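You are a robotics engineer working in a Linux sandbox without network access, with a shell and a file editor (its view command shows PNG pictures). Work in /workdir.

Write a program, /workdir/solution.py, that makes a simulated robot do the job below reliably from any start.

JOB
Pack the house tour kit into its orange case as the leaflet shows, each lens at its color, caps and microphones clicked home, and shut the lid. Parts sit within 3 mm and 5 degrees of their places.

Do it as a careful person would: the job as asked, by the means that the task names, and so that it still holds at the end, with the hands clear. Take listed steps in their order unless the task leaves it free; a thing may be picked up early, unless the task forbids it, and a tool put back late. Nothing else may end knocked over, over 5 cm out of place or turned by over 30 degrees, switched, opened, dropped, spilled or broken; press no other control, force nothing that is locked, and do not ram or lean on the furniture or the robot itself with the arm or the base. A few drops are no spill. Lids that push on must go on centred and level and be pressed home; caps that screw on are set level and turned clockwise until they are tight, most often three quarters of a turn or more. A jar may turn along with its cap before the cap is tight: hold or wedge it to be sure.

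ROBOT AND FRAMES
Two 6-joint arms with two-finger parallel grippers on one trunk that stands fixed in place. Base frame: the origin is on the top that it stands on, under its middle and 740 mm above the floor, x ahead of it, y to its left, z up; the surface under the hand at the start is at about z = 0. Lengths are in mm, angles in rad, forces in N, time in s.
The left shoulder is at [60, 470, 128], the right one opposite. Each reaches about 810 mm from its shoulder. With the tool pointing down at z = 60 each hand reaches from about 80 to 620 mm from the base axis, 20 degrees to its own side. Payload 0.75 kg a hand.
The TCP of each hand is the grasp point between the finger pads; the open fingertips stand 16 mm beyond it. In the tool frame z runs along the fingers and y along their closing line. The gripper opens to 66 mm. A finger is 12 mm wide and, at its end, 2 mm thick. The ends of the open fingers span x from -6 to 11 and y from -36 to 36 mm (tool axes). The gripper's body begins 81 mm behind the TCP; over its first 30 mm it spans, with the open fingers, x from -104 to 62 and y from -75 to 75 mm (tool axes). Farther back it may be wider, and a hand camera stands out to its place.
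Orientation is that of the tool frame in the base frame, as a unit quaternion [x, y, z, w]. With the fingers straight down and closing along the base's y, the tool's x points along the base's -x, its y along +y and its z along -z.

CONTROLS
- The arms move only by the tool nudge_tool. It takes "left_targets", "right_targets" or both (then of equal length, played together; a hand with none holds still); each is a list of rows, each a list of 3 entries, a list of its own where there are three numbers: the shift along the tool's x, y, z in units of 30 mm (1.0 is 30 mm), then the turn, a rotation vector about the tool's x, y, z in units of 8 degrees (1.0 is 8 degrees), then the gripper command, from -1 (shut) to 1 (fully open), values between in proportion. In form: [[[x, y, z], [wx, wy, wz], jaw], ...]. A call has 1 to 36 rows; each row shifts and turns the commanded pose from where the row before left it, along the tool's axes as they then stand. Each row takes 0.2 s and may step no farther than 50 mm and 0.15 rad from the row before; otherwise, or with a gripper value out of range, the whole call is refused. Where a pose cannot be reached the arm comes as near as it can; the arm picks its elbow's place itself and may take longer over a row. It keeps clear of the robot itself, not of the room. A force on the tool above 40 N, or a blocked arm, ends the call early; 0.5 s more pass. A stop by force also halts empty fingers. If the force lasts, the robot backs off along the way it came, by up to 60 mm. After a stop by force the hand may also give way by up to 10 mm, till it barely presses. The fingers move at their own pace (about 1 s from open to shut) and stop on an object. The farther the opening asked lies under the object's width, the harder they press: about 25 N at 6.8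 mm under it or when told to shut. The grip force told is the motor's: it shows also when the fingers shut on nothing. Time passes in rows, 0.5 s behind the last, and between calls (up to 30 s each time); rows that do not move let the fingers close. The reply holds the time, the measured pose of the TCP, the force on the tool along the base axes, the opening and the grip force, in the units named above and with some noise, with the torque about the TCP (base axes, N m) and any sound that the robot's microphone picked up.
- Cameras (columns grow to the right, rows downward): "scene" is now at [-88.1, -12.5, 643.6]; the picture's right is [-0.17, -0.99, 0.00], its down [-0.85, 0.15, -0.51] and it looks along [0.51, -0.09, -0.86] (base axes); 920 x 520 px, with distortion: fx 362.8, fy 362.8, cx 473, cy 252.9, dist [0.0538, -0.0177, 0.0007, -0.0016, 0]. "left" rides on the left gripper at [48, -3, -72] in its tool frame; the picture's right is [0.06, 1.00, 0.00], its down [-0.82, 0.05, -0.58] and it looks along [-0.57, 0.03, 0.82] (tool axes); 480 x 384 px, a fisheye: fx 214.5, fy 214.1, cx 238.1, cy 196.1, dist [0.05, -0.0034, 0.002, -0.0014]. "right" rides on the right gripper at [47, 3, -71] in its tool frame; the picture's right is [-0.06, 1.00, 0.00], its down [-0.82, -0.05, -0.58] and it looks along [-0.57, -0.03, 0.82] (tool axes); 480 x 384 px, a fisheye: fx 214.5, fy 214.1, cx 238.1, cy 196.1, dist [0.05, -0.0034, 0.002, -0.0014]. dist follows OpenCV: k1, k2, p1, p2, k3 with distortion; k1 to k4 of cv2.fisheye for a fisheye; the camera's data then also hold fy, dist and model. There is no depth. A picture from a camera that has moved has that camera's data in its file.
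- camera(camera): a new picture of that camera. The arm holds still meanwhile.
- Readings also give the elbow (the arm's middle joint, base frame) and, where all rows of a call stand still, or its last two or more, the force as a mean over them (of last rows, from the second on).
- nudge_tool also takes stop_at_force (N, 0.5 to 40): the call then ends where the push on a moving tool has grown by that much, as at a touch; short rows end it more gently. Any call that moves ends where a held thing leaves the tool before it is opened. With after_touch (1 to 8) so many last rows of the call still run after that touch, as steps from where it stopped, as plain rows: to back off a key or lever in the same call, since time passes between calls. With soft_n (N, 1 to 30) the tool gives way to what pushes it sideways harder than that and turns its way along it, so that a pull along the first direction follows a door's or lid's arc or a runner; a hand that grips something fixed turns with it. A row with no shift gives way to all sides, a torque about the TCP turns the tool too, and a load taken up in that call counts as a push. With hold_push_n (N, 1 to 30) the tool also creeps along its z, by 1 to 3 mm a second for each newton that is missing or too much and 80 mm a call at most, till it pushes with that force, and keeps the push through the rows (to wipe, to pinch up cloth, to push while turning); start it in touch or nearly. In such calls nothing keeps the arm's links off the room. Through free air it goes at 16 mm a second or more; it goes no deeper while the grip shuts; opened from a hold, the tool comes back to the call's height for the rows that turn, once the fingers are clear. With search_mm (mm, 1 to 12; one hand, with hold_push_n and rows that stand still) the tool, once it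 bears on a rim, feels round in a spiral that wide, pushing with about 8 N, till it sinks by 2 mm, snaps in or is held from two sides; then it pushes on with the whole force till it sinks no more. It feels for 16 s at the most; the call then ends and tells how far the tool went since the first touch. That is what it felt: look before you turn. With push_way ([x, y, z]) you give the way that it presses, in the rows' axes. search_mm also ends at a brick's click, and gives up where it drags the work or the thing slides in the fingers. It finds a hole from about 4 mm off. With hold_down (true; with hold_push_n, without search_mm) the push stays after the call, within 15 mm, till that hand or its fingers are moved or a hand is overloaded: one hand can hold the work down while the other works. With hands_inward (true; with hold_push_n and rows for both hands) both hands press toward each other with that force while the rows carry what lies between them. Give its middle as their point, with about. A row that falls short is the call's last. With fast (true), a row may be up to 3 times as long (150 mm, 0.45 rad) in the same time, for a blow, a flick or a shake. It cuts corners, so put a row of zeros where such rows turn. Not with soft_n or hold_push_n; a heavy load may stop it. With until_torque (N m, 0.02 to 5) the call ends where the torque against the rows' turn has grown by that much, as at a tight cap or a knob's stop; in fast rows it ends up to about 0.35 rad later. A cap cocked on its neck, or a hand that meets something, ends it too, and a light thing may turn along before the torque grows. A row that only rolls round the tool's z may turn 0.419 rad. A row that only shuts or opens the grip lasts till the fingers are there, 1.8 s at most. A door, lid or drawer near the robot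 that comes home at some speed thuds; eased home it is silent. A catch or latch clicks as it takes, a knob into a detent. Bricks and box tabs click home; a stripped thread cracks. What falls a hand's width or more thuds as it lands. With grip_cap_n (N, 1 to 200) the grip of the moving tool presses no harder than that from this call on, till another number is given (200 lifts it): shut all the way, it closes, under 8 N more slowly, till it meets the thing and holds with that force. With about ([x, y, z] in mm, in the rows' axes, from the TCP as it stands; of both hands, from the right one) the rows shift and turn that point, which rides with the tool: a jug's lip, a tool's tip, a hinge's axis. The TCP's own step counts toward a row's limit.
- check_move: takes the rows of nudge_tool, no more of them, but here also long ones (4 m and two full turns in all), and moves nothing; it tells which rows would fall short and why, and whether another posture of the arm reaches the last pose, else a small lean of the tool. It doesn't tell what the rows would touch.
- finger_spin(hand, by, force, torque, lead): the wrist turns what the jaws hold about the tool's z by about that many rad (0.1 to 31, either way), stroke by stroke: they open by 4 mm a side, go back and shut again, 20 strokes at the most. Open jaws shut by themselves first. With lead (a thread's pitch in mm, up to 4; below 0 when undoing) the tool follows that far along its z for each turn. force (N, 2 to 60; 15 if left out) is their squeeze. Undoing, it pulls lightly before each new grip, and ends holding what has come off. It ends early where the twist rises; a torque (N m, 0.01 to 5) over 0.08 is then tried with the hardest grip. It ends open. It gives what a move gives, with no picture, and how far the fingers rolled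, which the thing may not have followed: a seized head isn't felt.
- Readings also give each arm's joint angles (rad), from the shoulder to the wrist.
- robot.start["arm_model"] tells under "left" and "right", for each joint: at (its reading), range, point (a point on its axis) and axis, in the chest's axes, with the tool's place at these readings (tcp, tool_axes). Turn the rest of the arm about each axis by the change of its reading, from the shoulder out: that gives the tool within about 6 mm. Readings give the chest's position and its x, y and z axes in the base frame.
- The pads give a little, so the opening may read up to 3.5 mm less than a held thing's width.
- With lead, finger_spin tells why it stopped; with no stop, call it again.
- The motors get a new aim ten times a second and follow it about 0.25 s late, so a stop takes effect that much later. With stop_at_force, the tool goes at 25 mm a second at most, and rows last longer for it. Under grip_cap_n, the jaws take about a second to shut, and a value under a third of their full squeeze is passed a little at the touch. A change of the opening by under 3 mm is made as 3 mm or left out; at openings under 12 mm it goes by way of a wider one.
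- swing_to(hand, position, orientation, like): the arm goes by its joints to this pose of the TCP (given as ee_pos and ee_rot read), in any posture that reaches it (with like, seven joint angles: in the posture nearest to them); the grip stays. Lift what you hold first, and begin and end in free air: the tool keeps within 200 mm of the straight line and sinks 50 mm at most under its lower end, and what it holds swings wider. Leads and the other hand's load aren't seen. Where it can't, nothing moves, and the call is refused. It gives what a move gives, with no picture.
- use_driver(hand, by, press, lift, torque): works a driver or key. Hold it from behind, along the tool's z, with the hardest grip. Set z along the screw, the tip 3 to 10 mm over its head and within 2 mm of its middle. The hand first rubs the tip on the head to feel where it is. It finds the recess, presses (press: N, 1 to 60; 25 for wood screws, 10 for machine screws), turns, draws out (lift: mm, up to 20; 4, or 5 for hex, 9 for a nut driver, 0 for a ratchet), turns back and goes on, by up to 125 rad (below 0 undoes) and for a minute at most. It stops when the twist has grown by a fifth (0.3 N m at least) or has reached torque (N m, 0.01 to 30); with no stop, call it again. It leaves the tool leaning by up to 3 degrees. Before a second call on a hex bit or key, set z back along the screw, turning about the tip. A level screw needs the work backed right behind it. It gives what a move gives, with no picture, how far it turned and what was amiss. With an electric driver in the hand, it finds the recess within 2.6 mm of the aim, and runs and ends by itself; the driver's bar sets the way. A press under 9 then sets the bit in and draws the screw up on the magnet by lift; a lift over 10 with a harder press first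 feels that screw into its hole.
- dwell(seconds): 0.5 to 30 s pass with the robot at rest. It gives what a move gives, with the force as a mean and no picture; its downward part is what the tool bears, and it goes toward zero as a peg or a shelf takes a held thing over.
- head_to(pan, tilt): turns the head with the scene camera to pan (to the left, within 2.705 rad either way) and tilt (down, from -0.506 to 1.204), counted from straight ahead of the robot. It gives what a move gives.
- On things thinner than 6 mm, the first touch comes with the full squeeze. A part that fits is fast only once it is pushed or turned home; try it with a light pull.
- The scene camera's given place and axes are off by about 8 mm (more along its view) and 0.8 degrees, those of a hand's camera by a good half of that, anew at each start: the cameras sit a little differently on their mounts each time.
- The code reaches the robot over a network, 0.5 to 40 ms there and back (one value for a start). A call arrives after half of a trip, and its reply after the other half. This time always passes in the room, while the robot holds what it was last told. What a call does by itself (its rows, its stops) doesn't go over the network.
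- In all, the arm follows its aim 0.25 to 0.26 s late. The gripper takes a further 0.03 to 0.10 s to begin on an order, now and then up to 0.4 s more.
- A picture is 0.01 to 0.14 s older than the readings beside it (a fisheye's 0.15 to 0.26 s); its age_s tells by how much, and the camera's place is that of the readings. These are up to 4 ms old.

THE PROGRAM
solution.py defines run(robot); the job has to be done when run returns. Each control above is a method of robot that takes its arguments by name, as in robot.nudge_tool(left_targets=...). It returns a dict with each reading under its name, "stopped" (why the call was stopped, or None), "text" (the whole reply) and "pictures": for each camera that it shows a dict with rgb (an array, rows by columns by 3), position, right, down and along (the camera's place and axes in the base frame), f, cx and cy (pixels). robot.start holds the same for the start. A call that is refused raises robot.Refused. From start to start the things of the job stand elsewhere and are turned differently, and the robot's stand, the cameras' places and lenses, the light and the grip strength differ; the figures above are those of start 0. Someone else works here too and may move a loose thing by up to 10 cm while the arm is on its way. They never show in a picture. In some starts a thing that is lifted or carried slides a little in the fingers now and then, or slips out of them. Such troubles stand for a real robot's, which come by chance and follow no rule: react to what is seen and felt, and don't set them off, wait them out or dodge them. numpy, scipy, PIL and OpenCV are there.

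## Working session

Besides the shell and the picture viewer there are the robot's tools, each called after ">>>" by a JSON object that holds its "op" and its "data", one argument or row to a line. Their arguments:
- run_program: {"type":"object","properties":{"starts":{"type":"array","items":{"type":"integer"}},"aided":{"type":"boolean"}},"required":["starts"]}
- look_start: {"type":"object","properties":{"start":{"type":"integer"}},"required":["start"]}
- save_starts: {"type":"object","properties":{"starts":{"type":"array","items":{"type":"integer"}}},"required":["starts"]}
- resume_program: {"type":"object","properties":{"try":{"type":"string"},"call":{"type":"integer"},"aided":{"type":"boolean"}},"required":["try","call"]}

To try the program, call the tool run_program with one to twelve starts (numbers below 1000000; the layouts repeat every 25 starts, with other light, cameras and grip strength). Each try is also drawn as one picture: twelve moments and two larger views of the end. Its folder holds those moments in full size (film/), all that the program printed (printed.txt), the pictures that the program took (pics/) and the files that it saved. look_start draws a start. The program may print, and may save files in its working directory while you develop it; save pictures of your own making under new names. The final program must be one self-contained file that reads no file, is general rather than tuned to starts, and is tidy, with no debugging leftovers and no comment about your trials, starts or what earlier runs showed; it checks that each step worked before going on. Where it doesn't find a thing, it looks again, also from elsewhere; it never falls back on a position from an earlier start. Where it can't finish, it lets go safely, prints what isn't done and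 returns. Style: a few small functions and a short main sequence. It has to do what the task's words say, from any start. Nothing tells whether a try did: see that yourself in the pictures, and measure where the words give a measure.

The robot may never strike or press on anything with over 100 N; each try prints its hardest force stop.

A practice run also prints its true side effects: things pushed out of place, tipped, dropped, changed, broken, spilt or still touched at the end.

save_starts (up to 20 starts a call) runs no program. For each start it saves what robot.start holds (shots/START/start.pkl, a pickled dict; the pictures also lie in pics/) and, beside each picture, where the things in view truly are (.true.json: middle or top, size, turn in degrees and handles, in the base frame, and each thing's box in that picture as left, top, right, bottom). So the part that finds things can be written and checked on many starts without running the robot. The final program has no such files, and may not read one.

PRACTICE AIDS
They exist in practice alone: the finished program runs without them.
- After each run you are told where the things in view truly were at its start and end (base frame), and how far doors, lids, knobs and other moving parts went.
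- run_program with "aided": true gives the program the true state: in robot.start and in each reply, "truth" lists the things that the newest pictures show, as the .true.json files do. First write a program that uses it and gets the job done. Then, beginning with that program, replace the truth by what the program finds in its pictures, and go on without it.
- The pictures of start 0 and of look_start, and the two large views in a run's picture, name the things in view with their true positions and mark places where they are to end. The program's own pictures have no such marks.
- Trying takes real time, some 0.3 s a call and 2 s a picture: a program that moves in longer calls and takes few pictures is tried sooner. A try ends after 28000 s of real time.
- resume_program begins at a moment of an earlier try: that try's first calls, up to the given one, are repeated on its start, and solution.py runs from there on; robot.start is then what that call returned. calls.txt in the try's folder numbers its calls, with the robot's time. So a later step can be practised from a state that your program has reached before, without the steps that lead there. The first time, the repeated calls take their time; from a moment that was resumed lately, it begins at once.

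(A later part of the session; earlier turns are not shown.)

```bash
cd /workdir && wc -l src/* && cat src/10_geometry.py src/20_shapes.py src/30_kit.py src/40_pictures.py
```

```text
  101 src/10_geometry.py
  119 src/20_shapes.py
  136 src/30_kit.py
  136 src/40_pictures.py
  188 src/45_finding.py
  204 src/50_arm.py
  152 src/55_room.py
   83 src/60_calibration.py
  240 src/70_bench.py
  131 src/75_planning.py
  161 src/80_handling.py
   85 src/83_sliding.py
   64 src/85_lid.py
   79 src/90_main.py
 1879 total
"""Pack the house tour kit into its case as the leaflet shows, and shut the lid.

Lengths are in mm, angles in rad; a pose is a 4 x 4 matrix, in the base frame unless its name or
its comment says otherwise. The main sequence is at the end of the file.
"""
import collections
import contextlib
import copy
import itertools

import cv2
import numpy as np
from scipy.spatial.transform import Rotation

X, Y, Z = 0, 1, 2
DEG = np.pi / 180


class Setback(Exception):
    """A step did not work out; it may be tried again."""


class Failure(Exception):
    """The job cannot be finished."""


# ---------------------------------------------------------------- poses and fitting

def turn(axis, angle):
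    """The pose (or stack of poses) that turns by angle about a coordinate axis."""
    pose = np.broadcast_to(np.eye(4), np.shape(angle) + (4, 4)).copy()
    i, j = (axis + 1) % 3, (axis + 2) % 3
    pose[..., i, i] = pose[..., j, j] = np.cos(angle)
    pose[..., j, i] = np.sin(angle)
    pose[..., i, j] = -pose[..., j, i]
    return pose


def shift(x=0.0, y=0.0, z=0.0):
    """The pose (or stack of poses) that shifts by x, y, z."""
    pose = np.broadcast_to(np.eye(4), np.broadcast(x, y, z).shape + (4, 4)).copy()
    pose[..., X, 3], pose[..., Y, 3], pose[..., Z, 3] = x, y, z
    return pose


def twist(six):
    """The pose (or stack of poses) of a shift and a rotation vector."""
    six = np.asarray(six, float)
    pose = shift(six[..., 0], six[..., 1], six[..., 2])
    pose[..., :3, :3] = Rotation.from_rotvec(six[..., 3:]).as_matrix()
    return pose


def untwist(pose):
    return np.concatenate([pose[..., :3, 3], Rotation.from_matrix(pose[..., :3, :3]).as_rotvec()], -1)


def inverse(pose):
    return np.linalg.inv(pose)


def rotate(pose, vectors):
    return vectors @ np.swapaxes(pose[..., :3, :3], -1, -2)


def apply(pose, points):
    return rotate(pose, points) + pose[..., None, :3, 3]


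def origin(pose):
    return pose[..., :3, 3]


def length(vectors):
    return np.linalg.norm(vectors, axis=-1)


def unit(vectors):
    return vectors / (length(vectors)[..., None] + 1e-9)


def dot(a, b):
    return (a * b).sum(-1)


def grid(*axes):
    """All combinations of the values of the axes, one in each row."""
    return np.stack(np.meshgrid(*axes, indexing="ij"), -1).reshape(-1, len(axes)).astype(float)


def solve(misfit, spread, guess=None, outlier=2.0, rounds=4):
    """Robust least squares for values that are expected within spread of zero."""
    spread = np.asarray(spread, float)
    scaled = np.zeros(len(spread)) if guess is None else guess / np.maximum(spread, 1e-9)
    steps = np.eye(len(spread))
    for _ in range(rounds):
        now = misfit(scaled * spread)
        slope = np.stack([(misfit((scaled + 1e-3 * step) * spread) - now) / 1e-3 for step in steps], 1)
        weighted = slope.T / (1 + (now / outlier) ** 2)
        scaled = scaled - np.linalg.solve(weighted @ slope + steps, weighted @ now + scaled)
    return scaled * spread
# ---------------------------------------------------------------- shapes

def rectangle(width, depth, x=0.0, y=0.0):
    return np.array([(-1, -1), (1, -1), (1, 1), (-1, 1)]) * (width / 2, depth / 2) + (x, y)


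def circle(diameter, x=0.0, y=0.0):
    angles = np.arange(0, 360, 9 if diameter > 15 else 30) * DEG
    return np.c_[np.cos(angles), np.sin(angles)] * diameter / 2 + (x, y)


def at_height(outline, z):
    return np.c_[outline, np.full(len(outline), z)]


def edge_samples(start, end, one_side, other_side, fillet=0.0, spacing=2.5):
    """Points along an edge; each with the edge's direction, its faces' normals and its fillet."""
    count = max(1, int(length(end - start) / spacing))
    points = start + np.outer((np.arange(count) + 0.7) / (count + 0.4), end - start)
    rest = np.r_[unit(end - start), one_side, other_side, fillet]
    return np.c_[points, np.tile(rest, (count, 1))]


class Prism:
    """A convex outline, drawn out from z = low to z = high of a frame, with rounded edges."""

    def __init__(self, outline, low, high, colour, fillet=0.0, frame=np.eye(4)):
        self.colour = colour
        along = unit(np.roll(outline, -1, 0) - outline)
        out = np.c_[along[:, Y], -along[:, X]]
        before = np.roll(out, 1, 0)
        core = outline - fillet * (out + before) / (1 + dot(out, before))[:, None]
        self.corners = apply(frame, np.vstack([at_height(outline, low), at_height(outline, high)]))
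        self.normals = rotate(frame, np.vstack([at_height(out, 0), (0, 0, -1), (0, 0, 1)]))
        self.reach = (self.corners @ self.normals.T).max(0)
        foot, top = (apply(frame, at_height(core, z)) for z in (low + fillet, high - fillet))
        sides, down, up = self.normals[:-2], self.normals[-2], self.normals[-1]
        edges = []
        for i in range(len(outline)):
            edges.append(edge_samples(top[i - 1], top[i], sides[i - 1], up, fillet))
            if high > low:
                edges.append(edge_samples(foot[i - 1], foot[i], sides[i - 1], down, fillet))
                edges.append(edge_samples(foot[i], top[i], sides[i - 1], sides[i], fillet))
        self.edges = np.vstack(edges)
        self.flat, self.round = high == low, len(outline) > 8
        near, far = np.r_[outline.min(0), low], np.r_[outline.max(0), high]
        self.middle, self.half = frame @ shift(*(near + far) / 2), (far - near) / 2
        self.radius = self.half[X] if self.round else 0.0

    def entry(self, points, eye, margin):
        """Where the sight from the eye (0) to each point (1) enters the prism, grown by margin; else inf."""
        rate = self.normals @ (points - eye).T + 1e-9
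        crossing = (self.reach + margin - self.normals @ eye)[:, None] / rate
        enter = np.where(rate < 0, crossing, 0).max(0)
        return np.where(enter < np.where(rate > 0, crossing, np.inf).min(0), enter, np.inf)


def balls_in(low, high, radius):
    """Balls (x, y, z, radius) that fill a box."""
    axes = [np.linspace(a + radius, b - radius, 1 + int(np.ceil((b - a - 2 * radius) / (1.4 * radius))))
            for a, b in zip(low, high)]
    return grid(*axes, [radius])


def mark(outline, z, colour, frame=np.eye(4)):
    """A flat patch on a face that looks along the frame's z."""
    patch = Prism(outline, z, z, colour, frame=frame)
    patch.edges[:, 6:9] = patch.edges[:, 9:12]
    return patch


class Shape:
    """Prisms and the flat marks on them."""

    def __init__(self, *prisms):
        self.prisms = prisms
        self.solids = [prism for prism in prisms if not prism.flat]
        self.edges = np.vstack([prism.edges for prism in prisms])
        corners = np.vstack([prism.corners for prism in prisms])
        self.corners, self.low, self.high = corners, corners.min(0), corners.max(0)

    def hides(self, points, eye, margin):
        return np.any([np.zeros(len(points))] + [solid.entry(points, eye, margin) < 1 for solid in self.solids], 0)

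    def first_met(self, points, eye):
        """Which prism the sight from the eye through each of the points meets first; -1 for none."""
        entries = np.array([prism.entry(points, eye, 0.02 * i * prism.flat) for i, prism in enumerate(self.prisms)])
        return np.where(np.isfinite(entries).any(0), entries.argmin(0), -1)

    def outline(self, eye):
        """Points on the edges that show from the eye, and the edges' directions, shortened where they are soft."""
        core, along, one, other, fillet = np.split(self.edges, [3, 6, 9, 12], 1)
        sight = unit(eye - core)
        facing = np.c_[dot(one, sight), dot(other, sight)]
        contour = (facing.min(1) < 0) & (facing.max(1) > 0)
        crease = (facing.min(1) > 0.15) & (abs(dot(one, other) - 0.25) < 0.5)
        marked = (facing.min(1) > 0.25) & (dot(one, other) > 0.999)
        grazing = unit(np.cross(along, sight))
        grazing *= np.sign(dot(grazing, one + other))[:, None]
        points = core + fillet * np.where(contour[:, None], grazing, unit(one + other))
        shown = np.flatnonzero(contour | crease | marked)
        shown = shown[~self.hides(points[shown], eye, -0.6)]
        return points[shown], (along / (1 + 2 * fillet * crease[:, None]))[shown]


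def corner_shift(shape, pose, other):
    """How far a shape's corners lie apart, at the most, between two poses."""
    return length(apply(pose, shape.corners) - apply(other, shape.corners)).max()


class Body:
    """A shape at a pose."""

    def __init__(self, name, shape, pose=None):
        self.name, self.shape, self.pose = name, shape, pose

    def hides(self, points, eye, margin=1.5):
        local = apply(inverse(self.pose), np.vstack([points, eye]))
        return self.shape.hides(local[:-1], local[-1], margin)
# ---------------------------------------------------------------- the kit, as the leaflet shows it
# The case's frame: origin under its middle, x to the right, y toward the hinge.

PINCH = np.array([3.5, 0.0, 15.0])      # middle of the fingertips' line of contact, tool frame
AT_PINCH = shift(*PINCH)
FOAM = 36.0
HINGE = shift(0, 93, FOAM)
LID_OPEN = 105 * DEG
FACING_FRONT = turn(X, 90 * DEG)        # its z looks along -y
LENS_HOLES = (-105, -50, 5)

POCKETS = [
    *(circle(35, x, -48) for x in LENS_HOLES),
    rectangle(73, 39, 85, -48), rectangle(67, 23, 22, 8), rectangle(35, 14, -105, 4), rectangle(35, 14, -55, 4),
    np.array([(-116.5, 37.5), (-33, 37.5), (-33, 41.2), (-3.3, 41.2),
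              (-3.3, 62.8), (-33, 62.8), (-33, 66.5), (-116.5, 66.5)]),
    np.array([(65.5, 38.5), (98.3, 38.5), (98.3, 29.2), (122.2, 29.2),
              (122.2, 38.5), (124.5, 38.5), (124.5, 65.5), (65.5, 65.5)])]
LABELS = [*(rectangle(40, 9, x, -75) for x in LENS_HOLES), rectangle(40, 9, 85, -76),
          rectangle(40, 9, 22, -12), rectangle(50, 9, -80, -12), rectangle(50, 9, 95, 74.5),
          rectangle(50, 9, -75, 75)]
FOAM_TOP = Shape(*(mark(outline, FOAM, None) for outline in
                   [rectangle(280, 180), rectangle(270, 170), *POCKETS, *LABELS]))
CASE = Shape(Prism(rectangle(280, 180), 0, FOAM, "orange"), mark(rectangle(272, 172), FOAM, "grey"))
LID = Shape(Prism(rectangle(280, 180, 0, -93), 24, 28, "orange"),
            *(Prism(rectangle(4, 180, x, -93), 0, 24, "orange") for x in (-138, 138)),
            *(Prism(rectangle(272, 4, 0, y), 0, 24, "orange") for y in (-5, -181)),
            Prism(rectangle(60, 17, 0, -191.5), 18, 22, "dark"))
LEANING = turn(X, 63 * DEG)
LEAFLET = Shape(Prism(rectangle(420, 297, 0, 148.5), -5, 0, "white", frame=LEANING))
LEAFLET_FOOT = Shape(Prism(rectangle(420, 100, 0, 50), -1, 0, "white", frame=LEANING),
                     *(mark(rectangle(78, 48, x, 52), 0, "orange", LEANING) for x in (-153, -27, 122)))
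WALL = Shape(Prism(rectangle(2000, 100, 0, 50), 0, 900, None))


def lid_pose(case_pose, angle):
    return case_pose @ HINGE @ turn(X, -np.asarray(angle))


OPEN_CASE = Shape(*CASE.prisms, *(Prism(rectangle(*2 * plate.half[:2]), -plate.half[Z], plate.half[Z], plate.colour,
                                        frame=lid_pose(np.eye(4), LID_OPEN) @ plate.middle) for plate in LID.solids))


class Kind:
    """A sort of part. Its frame has its origin under its first prism and, when packed, the case's axes.

    It looks the same after each of its spins, and can lie on the table in each of its rests,
    of which one is the usual one.
    A grip is a pose of the tool in its frame; the fingertips go bite deep beside it, and
    keep aside from its middle by so much along x.
    """

    def __init__(self, name, prisms, spins=1, bite=10.0, aside=0.0, usual=0):
        self.name, self.shape, block = name, Shape(*prisms), prisms[0]
        self.size, self.middle, self.round = 2 * block.half, origin(block.middle), block.round
        self.usual = usual
        self.centre = (self.shape.low + self.shape.high) / 2
        self.spins = turn(Z, np.arange(spins) * 360 / spins * DEG)
        self.rests = [shift(z=-apply(face, self.shape.corners)[:, Z].min()) @ face for face in
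                      [*turn(X, np.array([0, -90, 180, 90]) * DEG), *turn(Y, np.array([90, -90]) * DEG)]]
        self.rests = np.array(self.rests[:3 if self.round else 6]) @ shift(*-self.middle * (1, 1, 0))
        self.rests[:, :2, 3] -= apply(self.rests, self.middle[None])[:, 0, :2]
        grips = []
        for axis, hand in ((X, turn(Z, 90 * DEG)), (Y, np.eye(4)), (Z, turn(X, 90 * DEG))):
            if self.size[axis] < 60 and not (self.round and axis == Y):
                sideways = [other for other in (X, Y, Z) if other != axis and (other == Z or not self.round)]
                pinches = [np.zeros(3), *(sign * (block.half - bite) * np.eye(3)[other]
                                          for other in sideways for sign in (1, -1))]
                pinches = [pinch + (aside * (axis != X and not pinch[X]), 0, 0) for pinch in pinches]
                for pinch, flip, pitch in itertools.product(pinches, (0, 180), range(0, 360, 15)):
                    pose = shift(*self.middle + pinch) @ hand @ turn(Y, pitch * DEG) @ turn(Z, flip * DEG)
                    grips.append((pose @ shift(*-PINCH), self.size[axis], length(pinch[:2]),
                                  ((block.half + pinch * np.sign(pose[:3, Z])) / (abs(pose[:3, Z]) + 1e-6)).min()))
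        self.grips, self.widths, levers, bites = (np.array(each) for each in zip(*grips))
        self.awkwardness = self.widths / 40 + levers / 10 + np.maximum(9 - bites, 0) / 2

    def stands_round(self, pose):
        return self.round and abs(pose[Z, Z]) > 0.9


def lens(colour, height):
    return Kind(colour + " lens", [
        Prism(circle(34), 0, height, "dark", 1.2), Prism(circle(34.1), height - 20, height - 10, colour),
        mark(circle(28.8), height, colour), mark(circle(21.9), height, "glass"), mark(circle(9.5), height, "navy")], 24)


ALONG_X = turn(Z, 90 * DEG) @ FACING_FRONT
BLUE_LENS, GREEN_LENS, RED_LENS = lens("blue", 34), lens("green", 30), lens("red", 42)
CAP = Kind("cap", [Prism(circle(38.8), 0, 12, "dark", 1.2)], 24, bite=8.0)
BATTERY = Kind("battery", [Prism(rectangle(34, 13), 0, 40, "yellow", 1.4)], 2)
LIGHT = Kind("light", [Prism(rectangle(66, 22), 0, 42, "dark", 1.0),
                       mark(rectangle(60, 36.5, 0, 21), 11, "white", FACING_FRONT)])
CAMERA = Kind("camera", [Prism(rectangle(58, 26), 0, 42, "teal", 1.0), mark(circle(8, -17, 0), 42, "red"),
                         Prism(circle(22, 15, 26), 13, 22, "dark", frame=FACING_FRONT)], aside=-8.0)
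TRIPOD = Kind("tripod", [Prism(rectangle(81.6, 27.6), 0, 27.8, "dark", 1.5),
                         Prism(circle(11.5, 0, 14), 41, 49, "dark", frame=ALONG_X),
                         Prism(circle(20, 0, 14), 49, 65, "grey", 0.5, frame=ALONG_X)], bite=9.0)
CHARGER = Kind("charger", [Prism(rectangle(72, 38), 0, 26, "white", 0.3),
                           *(mark(rectangle(25, 15, x), 26, "dark") for x in (-18.5, 18.5))], 2, bite=7.0)
MIC = Kind("microphone", [Prism(rectangle(23.8, 13.8), 0, 27.8, "dark", 1.4),
                          mark(circle(4, 0, 22.5), 7, "cyan", FACING_FRONT)], bite=8.0, usual=1)

# A part's foot goes in at the height rim of the case's frame, and sinks by depth.
Place = collections.namedtuple("Place", "kind x y rim depth clicks")
PLACES = [
    Place(TRIPOD, -74.75, 52, FOAM, 16, False), Place(CAMERA, 95, 52, FOAM, 26, False),
    Place(LIGHT, 22, 8, FOAM, 26, False), *(Place(BATTERY, x, 4, FOAM, 25, False) for x in (-105, -55)),
    *(Place(kind, x, -48, FOAM, kind.size[Z] - 16, False)
      for kind, x in zip((BLUE_LENS, GREEN_LENS, RED_LENS), LENS_HOLES)),
    *(Place(CAP, x, -48, 52, 8, True) for x in LENS_HOLES),
    Place(CHARGER, 85, -48, FOAM, 16, False), *(Place(MIC, x, -48, 46, 14, True) for x in (66.5, 103.5))]
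KINDS = list(dict.fromkeys(place.kind for place in PLACES))


def seat_of(place, lift=0.0):
    """The pose of a packed part in the case's frame, lifted from there."""
    return shift(place.x, place.y, place.rim - place.depth + lift)


class Part(Body):
    """A loose part that has been seen, and how well its colours matched."""

    def __init__(self, kind, quality, pose):
        super().__init__(kind.name, kind.shape, pose)
        self.kind, self.quality = kind, quality
        self.checked = False            # whether it was seen from close by, and which way it faces

    @property
    def centre(self):
        return apply(self.pose, self.kind.centre[None])[0]

    def overlaps(self, other, eye):
        """Whether the two take up the same spot of the table, or of a picture taken from the eye."""
        outlines = [cv2.convexHull(np.float32(apply(part.pose, part.shape.corners)[:, :2])) for part in (self, other)]
        return (cv2.intersectConvexConvex(*outlines)[0] > 0.2 * min(map(cv2.contourArea, outlines))
                or other.hides(self.centre[None], eye)[0] or self.hides(other.centre[None], eye)[0])
# ---------------------------------------------------------------- pictures

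class Picture:
    """A camera's picture with the camera's pose; blind marks the pixels that tell nothing."""

    def __init__(self, shot, pose=None):
        self.rgb = np.asarray(shot["rgb"], np.float32)
        self.focus = np.array([shot["f"], shot["fy"]])
        self.centre = np.array([shot["cx"], shot["cy"]])
        self.dist = np.asarray(shot["dist"], float)
        self.fisheye = shot["model"] == "fisheye"
        self.pose = pose
        if pose is None:
            self.pose = shift(*shot["position"])
            axes = np.c_[shot["right"], shot["down"], shot["along"]]
            self.pose[:3, :3] = Rotation.from_matrix(axes).as_matrix()
        self.smooth = cv2.GaussianBlur(self.rgb, (0, 0), 0.7)
        self.blind = np.zeros(self.rgb.shape[:2], np.uint8)
        self.blind[:3] = self.blind[-3:] = self.blind[:, :3] = self.blind[:, -3:] = 1
        if self.fisheye:
            rows, columns = np.indices(self.blind.shape)
            self.blind[np.hypot(columns - columns.mean(), rows - rows.mean()) > 235] = 1

    @property
    def eye(self):
        return origin(self.pose)

    def project(self, points):
        x, y, z = np.moveaxis((points - self.eye) @ self.pose[:3, :3], -1, 0)
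        k = self.dist
        if self.fisheye:
            radius = np.hypot(x, y) + 1e-9
            angle = np.arctan2(radius, z)
            scale = angle * np.polyval([k[3], k[2], k[1], k[0], 1], np.minimum(angle, 1.5) ** 2) / radius
            return np.stack([x * scale, y * scale], -1) * self.focus + self.centre
        x, y = x / np.maximum(z, 1), y / np.maximum(z, 1)
        square = np.minimum(x * x + y * y, 4)
        scale = np.polyval([k[4], k[1], k[0], 1], square) + 2 * (k[2] * y + k[3] * x)
        return np.stack([x * scale + k[3] * square, y * scale + k[2] * square], -1) * self.focus + self.centre

    def far_points(self, pixels):
        """Points on the pixels' lines of sight: where these meet the table, or 2 m off."""
        undistort = cv2.fisheye.undistortPoints if self.fisheye else cv2.undistortPoints
        scaled = (np.reshape(pixels, (-1, 1, 2)) - self.centre) / self.focus
        sight = unit(rotate(self.pose, at_height(undistort(scaled, np.eye(3), self.dist)[:, 0], 1)))
        return self.eye + sight * self.eye[Z] / np.maximum(-sight[:, Z:], self.eye[Z] / 2000)

    def covered(self, bodies, margin):
        """The pixels that are blind or that show one of the bodies, grown by margin."""
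        height, width = self.blind.shape
        points = self.far_points(grid(np.arange(1, height, 3), np.arange(1, width, 3))[:, ::-1])
        hidden = np.any([np.zeros(len(points))] + [body.hides(points, self.eye, margin) for body in bodies], 0)
        hidden = hidden.reshape((height + 1) // 3, -1).astype(np.uint8)
        return cv2.resize(hidden, (width, height), interpolation=cv2.INTER_NEAREST) | self.blind

    def lookup(self, image, pixels):
        column, row = np.moveaxis(np.rint(pixels).astype(int), -1, 0)
        return image[row.clip(0, image.shape[0] - 1), column.clip(0, image.shape[1] - 1)]

    def sees(self, points):
        return self.lookup(self.blind, self.project(points)) == 0

    def across(self, points, along):
        """The pixels of edge points and the picture's direction across the edge at each."""
        pixels = self.project(points)
        return pixels, unit(self.project(points + 0.2 * along) - pixels)[..., ::-1] * (1, -1)

    def contrast(self, points, along, masked=True):
        """How plainly the picture shows edges at the points: a mean along the last axis."""
        soft = cv2.GaussianBlur(np.log(self.rgb + 10), (0, 0), 1.5)
        counted = 1 - self.blind[..., None] * masked
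        soft_x, soft_y = cv2.Sobel(soft, -1, 1, 0) * counted, cv2.Sobel(soft, -1, 0, 1) * counted
        pixels, normal = self.across(points, along)
        slope = self.lookup(soft_x, pixels) * normal[..., :1] + self.lookup(soft_y, pixels) * normal[..., 1:]
        return np.sqrt(np.minimum(length(slope), 1.0)).mean(-1)

    def nearest_edges(self, points, along, reach):
        """The picture's edges within reach (pixels) of edge points: pixels, normals, strengths."""
        pixels, normal = self.across(points, along)
        offsets = np.arange(-reach - 1, reach + 1.01, 0.5)
        profile = 0
        for aside in (-1, 0, 1):
            line = (pixels + aside * normal[:, ::-1] * (1, -1))[:, None] + offsets[:, None] * normal[:, None]
            profile += cv2.remap(self.smooth, line.astype(np.float32), None, cv2.INTER_CUBIC) / 3
        slope = length(profile[:, 2:] - profile[:, :-2])
        before, here, after = slope[:, :-2], slope[:, 1:-1], slope[:, 2:]
        offsets = offsets[2:-2]
        merit = ((here >= before) & (here >= after)) * np.sqrt(here) * np.exp(-0.5 * (offsets / reach) ** 2)
        best = np.arange(len(pixels)), merit.argmax(1)
        between = (before - after)[best] / np.minimum((before - 2 * here + after)[best], -1e-6) / 4
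        found = pixels + (offsets[best[1]] + between.clip(-0.25, 0.25))[:, None] * normal
        return found, normal, here[best] * (merit[best] > 0)


def visible_outline(picture, shape, pose, blockers):
    """The edge points of a shape at a pose, and their directions, that the picture can show."""
    points, along = shape.outline(origin(inverse(pose) @ picture.pose))
    points, along = apply(pose, points), rotate(pose, along)
    shown = picture.sees(points)
    for blocker in blockers:
        shown[shown] = ~blocker.hides(points[shown], picture.eye)
    return points[shown], along[shown]


def search_edges(picture, shape, pose, pivot, twists, blockers=()):
    """Among the twists of the pose about pivot, the pose whose edges show best."""
    points, along = visible_outline(picture, shape, pose, blockers)
    if len(points) < 12:
        return pose
    every = slice(None, None, 1 + len(points) // 160)
    moves = pivot @ twist(twists) @ inverse(pivot)
    return moves[picture.contrast(apply(moves, points[every]), rotate(moves, along[every])).argmax()] @ pose


def fit_edges(picture, shape, expected, pivot, spread, blockers=(), guess=None, reaches=(6, 4, 3, 2, 2)):
    """Fit a shape's pose to the picture's edges; spread tells how far it may twist about pivot.

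    Gives the pose and the share of its visible edges that the picture bears out.
    """
    back = inverse(pivot)
    pose = expected if guess is None else guess
    six = untwist(back @ pose @ inverse(expected) @ pivot)
    for reach in reaches:
        points, along = visible_outline(picture, shape, pose, blockers)
        if len(points) < 12:
            return expected, 0.0
        found, normal, strength = picture.nearest_edges(points, along, reach)
        local = apply(back @ expected @ inverse(pose), points)
        weight = length(along) * np.minimum(strength / 8, 1) * min(1, (60 / len(points)) ** 0.5)

        def gaps(six):
            return dot(picture.project(apply(pivot @ twist(six), local)) - found, normal)

        six = solve(lambda six: gaps(six) * weight * 6 / reach, spread, six, 1.5 * weight + 1e-6, 3)
        pose = pivot @ twist(six) @ back @ expected
    return pose, np.average((abs(gaps(six)) < 0.8) & (strength > 3), weights=length(along))
```

```bash
cd /workdir && cat src/45_finding.py src/50_arm.py
```

```text
# ---------------------------------------------------------------- finding things by colour and shape

# Greenness, warmth and lightness of each colour: logarithms of ratios, the last two against the table.
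TINTS = {"dark": (0, -0.03, -0.7), "grey": (0, 0, -0.1), "white": (0.01, 0.09, 0.4), "yellow": (0.46, 1.37, 0),
         "teal": (0.32, -0.62, -0.25), "blue": (0.05, -1.3, -0.1), "green": (0.78, -0.07, -0.15),
         "red": (-0.55, 1.6, -0.4), "cyan": (0.2, -0.8, 0.6), "orange": (-0.08, 1.3, 0),
         "glass": (-0.03, -0.75, -1.2), "navy": (-0.06, -0.7, -0.4)}
TO_TINTS = np.float32([(-0.5, 1, -0.5), (1, 0, -1), (1 / 3, 1 / 3, 1 / 3)]).T       # from log red, green, blue
Match = collections.namedtuple("Match", "quality pose")


def weighed(tints):
    """Tints scaled so that equal differences tell about equally much."""
    scaled = np.asarray(tints, np.float32) * np.float32((1, 0.5, 0.13))
    return scaled / np.sqrt(np.maximum(length(scaled[..., :2]) / 0.22, 1))[..., None]


def correlate(image, template):
    return cv2.matchTemplate(image.astype(np.float32), template.astype(np.float32), cv2.TM_CCORR)


class Colours:
    """How each pixel of a picture differs from the green table round it; known bodies are left out."""

    def __init__(self, picture, known=(), margin=3):
        self.picture = picture
        tints = np.log(picture.smooth + 8) @ TO_TINTS
        soft = cv2.GaussianBlur(tints, (0, 0), 1.5)
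        table = (abs(soft[..., 0] - 0.2) < 0.1) & (abs(soft[..., 1]) < 0.35) & (picture.blind == 0)
        share = (table + np.float32(1e-4))[..., None]
        usual = (tints * share ** 2).sum((0, 1)) / (share ** 2).sum()
        local = cv2.blur(np.where(table[..., None], tints, usual) * share, (61, 61)) / cv2.blur(share, (61, 61))[..., None]
        self.table = (usual[0], 0, 0)
        self.excess = weighed(tints - usual * (0, 1, 0) - local * (0, 0, 1))
        self.excess -= weighed(local * (1, 1, 0) - usual * (0, 1, 0))
        self.open = (picture.covered(known, margin) == 0).astype(np.float32)
        self.table_pixels = np.uint8(table)

    def within_table(self):
        """Leave out all that lies beyond the table's edges."""
        outlines = cv2.findContours(cv2.erode(self.table_pixels, np.ones((7, 7))), cv2.RETR_EXTERNAL, cv2.CHAIN_APPROX_SIMPLE)[0]
        large = [outline for outline in outlines if cv2.contourArea(outline) > 2000]
        inside = np.zeros_like(self.open)
        self.open *= cv2.fillConvexPoly(inside, cv2.convexHull(np.vstack(large)), 1) if large else inside
        return self

    def sample(self, points):
        """The excess over the table at a grid of points, and whether the picture is open there."""
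        pixels = self.picture.project(points).astype(np.float32)
        return cv2.remap(self.excess, pixels, None, cv2.INTER_LINEAR), cv2.remap(self.open, pixels, None, cv2.INTER_LINEAR)

    def bare(self, points):
        """How much a grid of points looks like the bare table, and how much like something else."""
        excess, open_ = self.sample(points)
        other = (length(excess) / 0.09 - 0.6).clip(0, 1)
        return (1 - other) * open_, other * open_

    def screen(self, shape, poses, cell, border):
        """A grid of points, cell apart and square to the sight, over the shape at all of the poses."""
        corners = apply(poses, shape.corners).reshape(-1, 3) - self.picture.eye
        sight = corners.mean(0)
        aside = unit(np.cross(sight, (1e-6, 0, 1)))
        axes = np.array([unit(np.cross(sight, aside)), aside]) * cell
        spread = abs(corners / (corners @ unit(sight)).clip(1)[:, None] @ axes.T).max(0) * length(sight) / cell ** 2
        half = (spread + 1).astype(int).clip(0, 120) + border
        return self.picture.eye + sight + (np.moveaxis(np.indices(2 * half + 1), 0, -1) - half) @ axes

    def paint(self, shape, pose, screen):
        """The excess that the shape at a pose would give on a screen, and where it covers that."""
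        eye = self.picture.eye
        local = apply(inverse(pose), np.vstack([screen.reshape(-1, 3), eye]))
        met = shape.first_met(local[:-1], local[-1]).reshape(screen.shape[:2])
        palette = np.exp(np.array([*(TINTS[prism.colour] for prism in shape.prisms), self.table]) @ inverse(TO_TINTS))
        pixel = length(screen.mean((0, 1)) - eye) / self.picture.focus[0] / length(screen[0, 1] - screen[0, 0])
        blurred = cv2.GaussianBlur(palette[met], (0, 0), np.hypot(1.1 * pixel, 0.4))
        return weighed(np.log(blurred) @ TO_TINTS) - weighed(self.table), np.uint8(met >= 0)

    def match(self, shape, poses, reach, cell):
        """For each of the poses, the best match of the shape within reach (mm) of it, sideways.

        The quality is 1 where all of the shape shows in its colours with the table all round it.
        """
        rim, extra = 1 + int(np.cbrt((shape.high - shape.low).prod()) / 5 / cell), int(reach / cell)
        screen = self.screen(shape, poses, cell, rim + extra)
        excess, open_ = self.sample(screen)
        excess *= open_[..., None]
        sights = screen - self.picture.eye
        sight, (rows, columns) = sights.mean((0, 1)), np.array(open_.shape) - 2 * extra
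        matches = []
        for pose in poses:
            template, covered = self.paint(shape, pose, screen[extra:, extra:][:rows, :columns])
            window = cv2.dilate(covered, cv2.getStructuringElement(cv2.MORPH_ELLIPSE, (2 * rim + 1,) * 2))
            quality = 2 * correlate(excess, template) / (
                correlate(dot(excess, excess), window) + correlate(0.25 + 0.75 * open_, dot(template, template)) + 1e-6)
            row, column = np.unravel_index(quality.argmax(), quality.shape)
            toward = sights[row + rows // 2, column + columns // 2]
            matches.append(Match(quality.max(), shift(*(toward * sight[Z] / min(toward[Z], -1) - sight)[:2]) @ pose))
        return sorted(matches, key=lambda match: -match.quality)

    def refine(self, shape, pose, reach, cell, turning=7.5):
        """The best match near a pose, within reach (mm) and turning (degrees) of it."""
        for step, near in ((turning / 1.5, reach), (turning / 4, 3 * cell)):
            pivot = shift(*apply(pose, shape.corners).mean(0))
            poses = pivot @ turn(Z, np.array([-1, 0, 1] if turning else [0]) * step * DEG) @ inverse(pivot) @ pose
            quality, pose = self.match(shape, poses, near, cell)[0]
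        return Match(quality, pose)

    def blobs(self):
        """Spots on the table where something shows that is not known."""
        xs, ys = np.arange(-160, 760, 4), np.arange(-660, 661, 4)
        points = grid(xs, ys, [12]).reshape(len(xs), len(ys), 3)
        table, other = self.bare(points)
        something = cv2.GaussianBlur(other, (0, 0), 2.0)
        something *= cv2.blur(table, (41, 41)) > cv2.blur(other, (41, 41))
        something *= length(points - self.picture.eye) < 2.2 * self.picture.eye[Z]
        spots = []
        while something.max() > 0.4 and len(spots) < 50:
            row, column = np.unravel_index(something.argmax(), something.shape)
            spots.append(points[row, column])
            cv2.circle(something, (int(column), int(row)), 9, 0, -1)
        return spots


def best_of(matches):
    return max(matches, key=lambda match: match.quality)


def poses_at(kind, rest, spot):
    """The poses, 15 degrees apart, that a part can have at a spot when it lies in this rest."""
    spins = len(kind.spins) if abs(rest[Z, Z]) > 0.9 else 1
    return shift(*spot[:2]) @ turn(Z, np.arange(0, 360 / spins, 15) * DEG) @ rest


def find_case(picture):
    """The open case's pose according to a picture of the whole table, and how well it is borne out."""
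    colours = Colours(picture, FIXED)
    pose = best_of(colours.match(OPEN_CASE, shift(*spot) @ turn(Z, np.arange(0, 360, 15) * DEG), 120, 12)[0]
                   for spot in grid((200, 400), (-220, 0, 220))).pose
    quality, pose = colours.refine(OPEN_CASE, pose, 40, 4, turning=15)
    steps = np.arange(-12, 13, 2)
    pose = search_edges(picture, FOAM_TOP, pose, pose, grid(steps, steps, [0], [0], [0], np.arange(-5, 6) * DEG))
    lid = Body("lid", LID, lid_pose(pose, LID_OPEN))
    return Match(quality, fit_edges(picture, FOAM_TOP, pose, pose, (10, 10, 0, 0, 0, 0.05), [lid], None, (3, 2, 2))[0])


def find_leaflet(picture, known):
    """The pose of the leaflet, which stands across the table."""
    colours = Colours(picture, known, 8)
    pose = best_of(colours.match(LEAFLET_FOOT, shift(*spot) @ turn(Z, np.arange(-102, -77, 4) * DEG), 64, 6)[0]
                   for spot in grid((350, 450, 550), np.arange(-400, 401, 100))).pose
    pose = colours.refine(LEAFLET_FOOT, pose, 30, 3, turning=3).pose
    return fit_edges(picture, LEAFLET, pose, pose, (10, 10, 0, 0, 0, 0.03), known, reaches=(6, 4, 3, 2))[0]


def fit_on_table(picture, part, pose, blockers):
    """Fit the pose of a part that lies on the table to a picture's edges."""
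    pivot, turning = shift(*apply(pose, part.kind.centre[None])[0]), not part.kind.stands_round(pose)
    return fit_edges(picture, part.shape, pose, pivot, (3, 3, 0.3, 0.003, 0.003, 0.05 * turning), blockers)


def find_parts(picture, known, kinds, sought):
    """The parts of these kinds that lie on the table in a picture; those of the sought kind may lie on any side."""
    colours, candidates = Colours(picture, known, 5).within_table(), []
    for spot in colours.blobs():
        matches = []
        for kind in kinds:
            for i in range(len(kind.rests)) if kind is sought else [kind.usual]:
                quality, pose = colours.match(kind.shape, poses_at(kind, kind.rests[i], spot), 30, 2.5)[0]
                matches.append((quality, pose, kind, 1.0 if i == kind.usual else 0.94))
        for quality, pose, kind, trust in sorted(matches, key=lambda match: -match[0] * match[3])[:3]:
            if quality > 0.5:
                part = Part(kind, *colours.refine(kind.shape, pose, 9, 1.5, 7.5 * (not kind.stands_round(pose))))
                part.quality = trust * (0.6 * part.quality + 0.4 * fit_on_table(picture, part, part.pose, known)[1])
                candidates.append(part)
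    found = []
    for part in sorted(candidates, key=lambda part: -part.quality - 0.002 * part.kind.size.max()):
        if part.quality > 0.6 and not any(part.overlaps(other, picture.eye) for other in found):
            found.append(part)
    return found


def find_facing(colours, part):
    """The best match among a part's pose and that turned by one, two or three right angles."""
    middle = shift(*apply(part.pose, part.kind.middle[None])[0])
    poses = middle @ turn(Z, np.arange(4) * 90 * DEG) @ inverse(middle) @ part.pose
    if part.kind.stands_round(part.pose):
        return colours.refine(part.shape, part.pose, 8, 0.8, 0)
    return best_of(colours.refine(part.shape, pose, 20, 0.8) for pose in poses)
# ---------------------------------------------------------------- the arms

JOINT_LOW = np.array([-0.85, -1.7, 0.12, -2.9, 0.35, -2.95])
JOINT_HIGH = np.array([1.33, 1.17, 3.02, 2.9, 2.12, 2.95])
PARKED = np.array([-0.1, -0.45, 1.75, 0.0, 1.8, 0.0])
FRICTION_LAG = np.array([3, 14, 5, 3, 2, 3]) * 1e-3
USUAL_SAG = np.array([0, -8, -14, 0, 2, 0]) * 1e-3
DOWN = turn(Y, 180 * DEG)               # fingers down, the hand's camera toward -x
OPEN = 66.0
FINGER_EDGES = np.array([[(8.6, 0.5, 16.6), (-1.2, -0.1, 15.1)],        # y counts from the pad
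                         [(-1.2, -0.1, 15.1), (-25.3, 6.73, -50.0)],
                         [(8.6, 0.5, 16.6), (18.03, 22.06, -32.0)]])
FINGER_HULL = np.array([(8.6, 0.5, 16.6), (-1.2, -0.1, 15.1), (-40, 11, -90), (-30, 80, -80),
                        (22, 31, -52), (22, 70, -60)])


def arm_frames(sign, joints):
    """Frames at the shoulder, the elbow and the TCP; sign is 1 for the right arm, else -1."""
    waist, shoulder, elbow, roll, pitch, spin = np.moveaxis(joints, -1, 0)
    upper = shift(60, -470 * sign, 127.8) @ turn(Z, sign * waist) @ turn(Y, shoulder)
    fore = upper @ shift(59.6, 0, 300) @ turn(Y, elbow)
    wrist = fore @ shift(z=300) @ turn(Z, sign * roll) @ turn(Y, pitch) @ turn(Z, sign * spin)
    return upper, fore, wrist @ shift(z=199.7)


def arm_joints(sign, tool):
    """The joint angles that put the TCP at a pose (or a stack of poses); NaN out of reach."""
    x, y, z = np.moveaxis(origin(tool) - 199.7 * tool[..., :3, Z] - (60, -470 * sign, 127.8), -1, 0)
    upper, kink, radius = np.hypot(59.6, 300), np.arctan2(59.6, 300), np.hypot(x, y)
    cosine = (radius ** 2 + z ** 2 - upper ** 2 - 300 ** 2) / (2 * upper * 300)
    bend = np.arccos(np.where(abs(cosine) <= 1, cosine, np.nan))
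    shoulder = np.arctan2(radius, z) - np.arctan2(300 * np.sin(bend), upper + 300 * np.cos(bend)) - kink
    waist, elbow = np.arctan2(y, x), bend + kink
    hand = turn(Y, -shoulder - elbow) @ turn(Z, -waist) @ tool
    return np.stack([sign * waist, shoulder, elbow, sign * np.arctan2(hand[..., Y, Z], hand[..., X, Z]),
                     np.arccos(hand[..., Z, Z].clip(-1, 1)),
                     sign * np.arctan2(hand[..., Z, Y], -hand[..., Z, X])], -1)


def effort(joints, others):
    """Roughly how far (mm) the hand travels between postures."""
    return length((others - joints) * (400, 400, 300, 250, 250, 200))


def finger_points(points, opening):
    """Points given for one finger, from its pad, on both fingers in the tool frame."""
    one = points + (0, opening / 2, 0)
    return np.stack([one, one * (1, -1, 1)])


class Arm:
    """One arm, moved by its joints. Its joint angles are the readings plus calibrated offsets."""

    def __init__(self, robot, side):
        self.robot, self.side, self.sign = robot, side, 1 if side == "right" else -1
        self.offsets = np.zeros(6)
        self.mount = (shift(47, 2.8 * self.sign, -71.3) @ turn(Z, 3.45 * DEG * self.sign)
                      @ turn(Y, -35 * DEG) @ turn(Z, 90 * DEG))
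        self.read(robot.start)
        self.aim = self.readings.copy()                     # where the motors are told to go
        self.sag = USUAL_SAG.copy()                         # aim minus reading, apart from friction
        self.unloaded = self.force                          # the force that is read in free air
        self.jaw = OPEN
        self.shunned = []                                   # postures in which something went wrong
        self.clicks = 0                                     # how many were heard while it moved
        self.held = None                                    # the part in the hand
        self.held_width = OPEN                              # the opening when it was gripped
        self.hold = None                                    # its pose in the tool frame

    def read(self, reply):
        """Take in a reply; the TCP's reading is the finer one and trims those of the joints."""
        angles, place = np.delete(reply[self.side + "_joint angles"], 2), reply[self.side + "_ee_pos"]
        trim = solve(lambda trim: (origin(arm_frames(self.sign, angles + trim)[2]) - place) / 0.1,
                     np.full(6, 7e-4), outlier=np.inf, rounds=1)
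        self.readings = angles + trim
        self.opening = reply[self.side + "_grip_width"]
        self.force = reply[self.side + "_wrist_force"][Z]

    @property
    def joints(self):
        return self.readings + self.offsets

    @property
    def tool(self):
        return arm_frames(self.sign, self.joints)[2]

    def joints_for(self, tool):
        """Joint angles for a pose (or a stack of poses) of the TCP; NaN beyond the joints' range."""
        joints = arm_joints(self.sign, tool)
        within = ((joints - self.offsets > JOINT_LOW) & (joints - self.offsets < JOINT_HIGH)).all(-1)
        return np.where(within[..., None], joints, np.nan)

    def rows_to(self, aim, pace):
        """Rows for nudge_tool that take the aim straight through joint space, pace mm at a time."""
        for count in itertools.count(1):
            tools = arm_frames(self.sign, np.linspace(self.aim, aim, count + 1))[2]
            steps = untwist(inverse(tools[:-1]) @ tools[1:])
            if length(steps[:, :3]).max() <= pace and length(steps[:, 3:]).max() < 0.145:
                break
        self.aim = aim
        jaw = 2 * self.jaw / OPEN - 1
        return [[(step[:3] / 30).tolist(), (step[3:] / (8 * DEG)).tolist(), jaw] for step in steps]

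    def send(self, rows):
        for first in range(0, len(rows), 36):
            reply = self.robot.nudge_tool(**{self.side + "_targets": rows[first:first + 36]})
            self.read(reply)
            self.clicks += "snap" in reply["text"] or "click" in reply["text"]
            if 'heard' in reply['text']: say('HEARD', extra(reply['text']))  #DBG
            if reply["stopped"]:
                self.aim = self.readings.copy()
                raise Setback(f"the {self.side} arm was stopped: {reply['stopped']}")
            if "out of reach" in reply["text"]:
                self.aim = self.readings + self.sag
                say('REACH', extra(reply['text']), self.readings * 57.3)  #DBG
                raise Setback(f"the {self.side} arm fell short")

    def follow(self, path, pace=45.0, rest=2):
        """Go through the joint angles of the path, aiming ahead by what friction and weight hold back."""
        last, aims = self.readings, [self.aim]
        for goal in np.asarray(path) - self.offsets:
            lead = self.sag + np.sign(goal - last) * (abs(goal - last) > 0.003) * FRICTION_LAG
            aims += [last + lead] * bool((abs(last + lead - aims[-1]) > 0.008).any()) + [goal + lead]
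            last = goal
        way = effort(aims[-2], aims[-1])
        easing = [aims[-1] + (aims[-2] - aims[-1]) * left / way for left in (10, 4, 1.4) if left < 0.8 * way]
        aims = aims[1:-1] + easing + aims[-1:] * (1 + rest)
        self.send([row for aim in aims for row in self.rows_to(aim, pace)])
        self.sag += 0.5 * (last - self.readings).clip(-0.015, 0.015)
        self.unloaded = self.force

    def reset_aim(self):
        """Tell the motors outright to go to the aim, so that it is known exactly again."""
        tool = arm_frames(self.sign, self.aim)[2]
        self.read(self.robot.swing_to(hand=self.side, position=origin(tool).tolist(),
                                      orientation=Rotation.from_matrix(tool[:3, :3]).as_quat().tolist(),
                                      like=np.insert(self.aim, 2, 0).tolist()))

    def slide(self, goal):
        """Take the TCP straight to a pose near by."""
        six = untwist(inverse(self.tool) @ goal)
        count = 1 + int(length(six[:3]) / 20 + length(six[3:]) / 0.1)
        path = arm_joints(self.sign, self.tool @ twist(np.linspace(six / count, six, count)))
        if np.isnan(path).any() or abs(np.diff(np.vstack([self.joints, path]), axis=0)).max() > 1:
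            raise Setback(f"the {self.side} arm cannot go straight on")
        self.follow(path, 20.0, rest=1)

    def rise(self, height):
        """Lift the hand straight up; where it cannot reach, the shoulder does the rest."""
        count, path = 1 + int(height / 15), [self.joints]
        for joints in self.joints_for(shift(z=np.linspace(height / count, height, count)) @ self.tool):
            reached = abs(joints - path[-1]).max() < 0.5
            path.append(joints if reached else path[-1] - (0, height / count / 500, 0, 0, 0, 0))
        self.follow(path[1:], 20.0, rest=1)

    def home_in(self, goal, point, within):
        """Come down on a pose in short strokes, until a point of the tool frame is within mm of its place."""
        stroke = arm_joints(self.sign, np.array([shift(z=15) @ goal, goal]))
        if np.isnan(stroke).any():
            raise Setback(f"the {self.side} arm cannot reach")
        for _ in range(7):
            self.follow(stroke, 12.0, rest=0)
            miss = (apply(self.tool, point[None]) - apply(goal, point[None]))[0]
            say('   home', miss)  #DBG
            if length(miss[:2]) < within and abs(miss[Z]) < 3:
                break
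            within *= 1.1

    def sink(self, height, force, step=2.5):
        """Lower the TCP step by step to a height; stop where it bears with the force, or at a click."""
        start, lead, ordered, clicks = self.tool, self.aim - self.joints, 0.0, self.clicks
        while self.tool[Z, 3] > height + 0.8:
            ordered += np.clip(self.tool[Z, 3] - height, 1.2, step)
            joints = arm_joints(self.sign, shift(z=-ordered) @ start)
            if np.isnan(joints).any():
                raise Setback(f"the {self.side} arm cannot reach")
            self.send(self.rows_to(joints + lead, 10))
            say('   sink', round(ordered, 1), origin(self.tool) - origin(start), round(self.force - self.unloaded, 1), extra(self.robot.last['text']))  #DBG
            held_back = ordered - start[Z, 3] + self.tool[Z, 3]
            if self.force - self.unloaded > force or held_back > 8 + force or self.clicks > clicks:
                break

    def grip(self, opening):
        """Move the fingers; gives the opening at which they come to rest."""
        self.jaw = float(np.clip(opening, 0, OPEN))
        for _ in range(4):
            before = self.opening
            self.send(self.rows_to(self.aim, 1))
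            if abs(self.opening - self.jaw) < 1.5 or abs(self.opening - before) < 0.4:
                break
        return self.opening

    def look(self):
        """A picture of the hand's camera, blind where the fingers are."""
        shot = self.robot.camera(camera=self.side)["pictures"][self.side]
        picture = Picture(shot, self.tool @ self.mount)
        picture.fingers = np.zeros_like(picture.blind)
        for hull in finger_points(FINGER_HULL, self.opening):
            lines = np.linspace(hull[:, None], hull[None], 12).reshape(-1, 3)
            pixels = picture.project(apply(self.tool, lines)).astype(np.int32)
            cv2.fillConvexPoly(picture.fingers, cv2.convexHull(pixels), 1)
        picture.fingers[340:] = 1
        picture.blind |= cv2.dilate(picture.fingers, np.ones((7, 7), np.uint8))
        return picture
```

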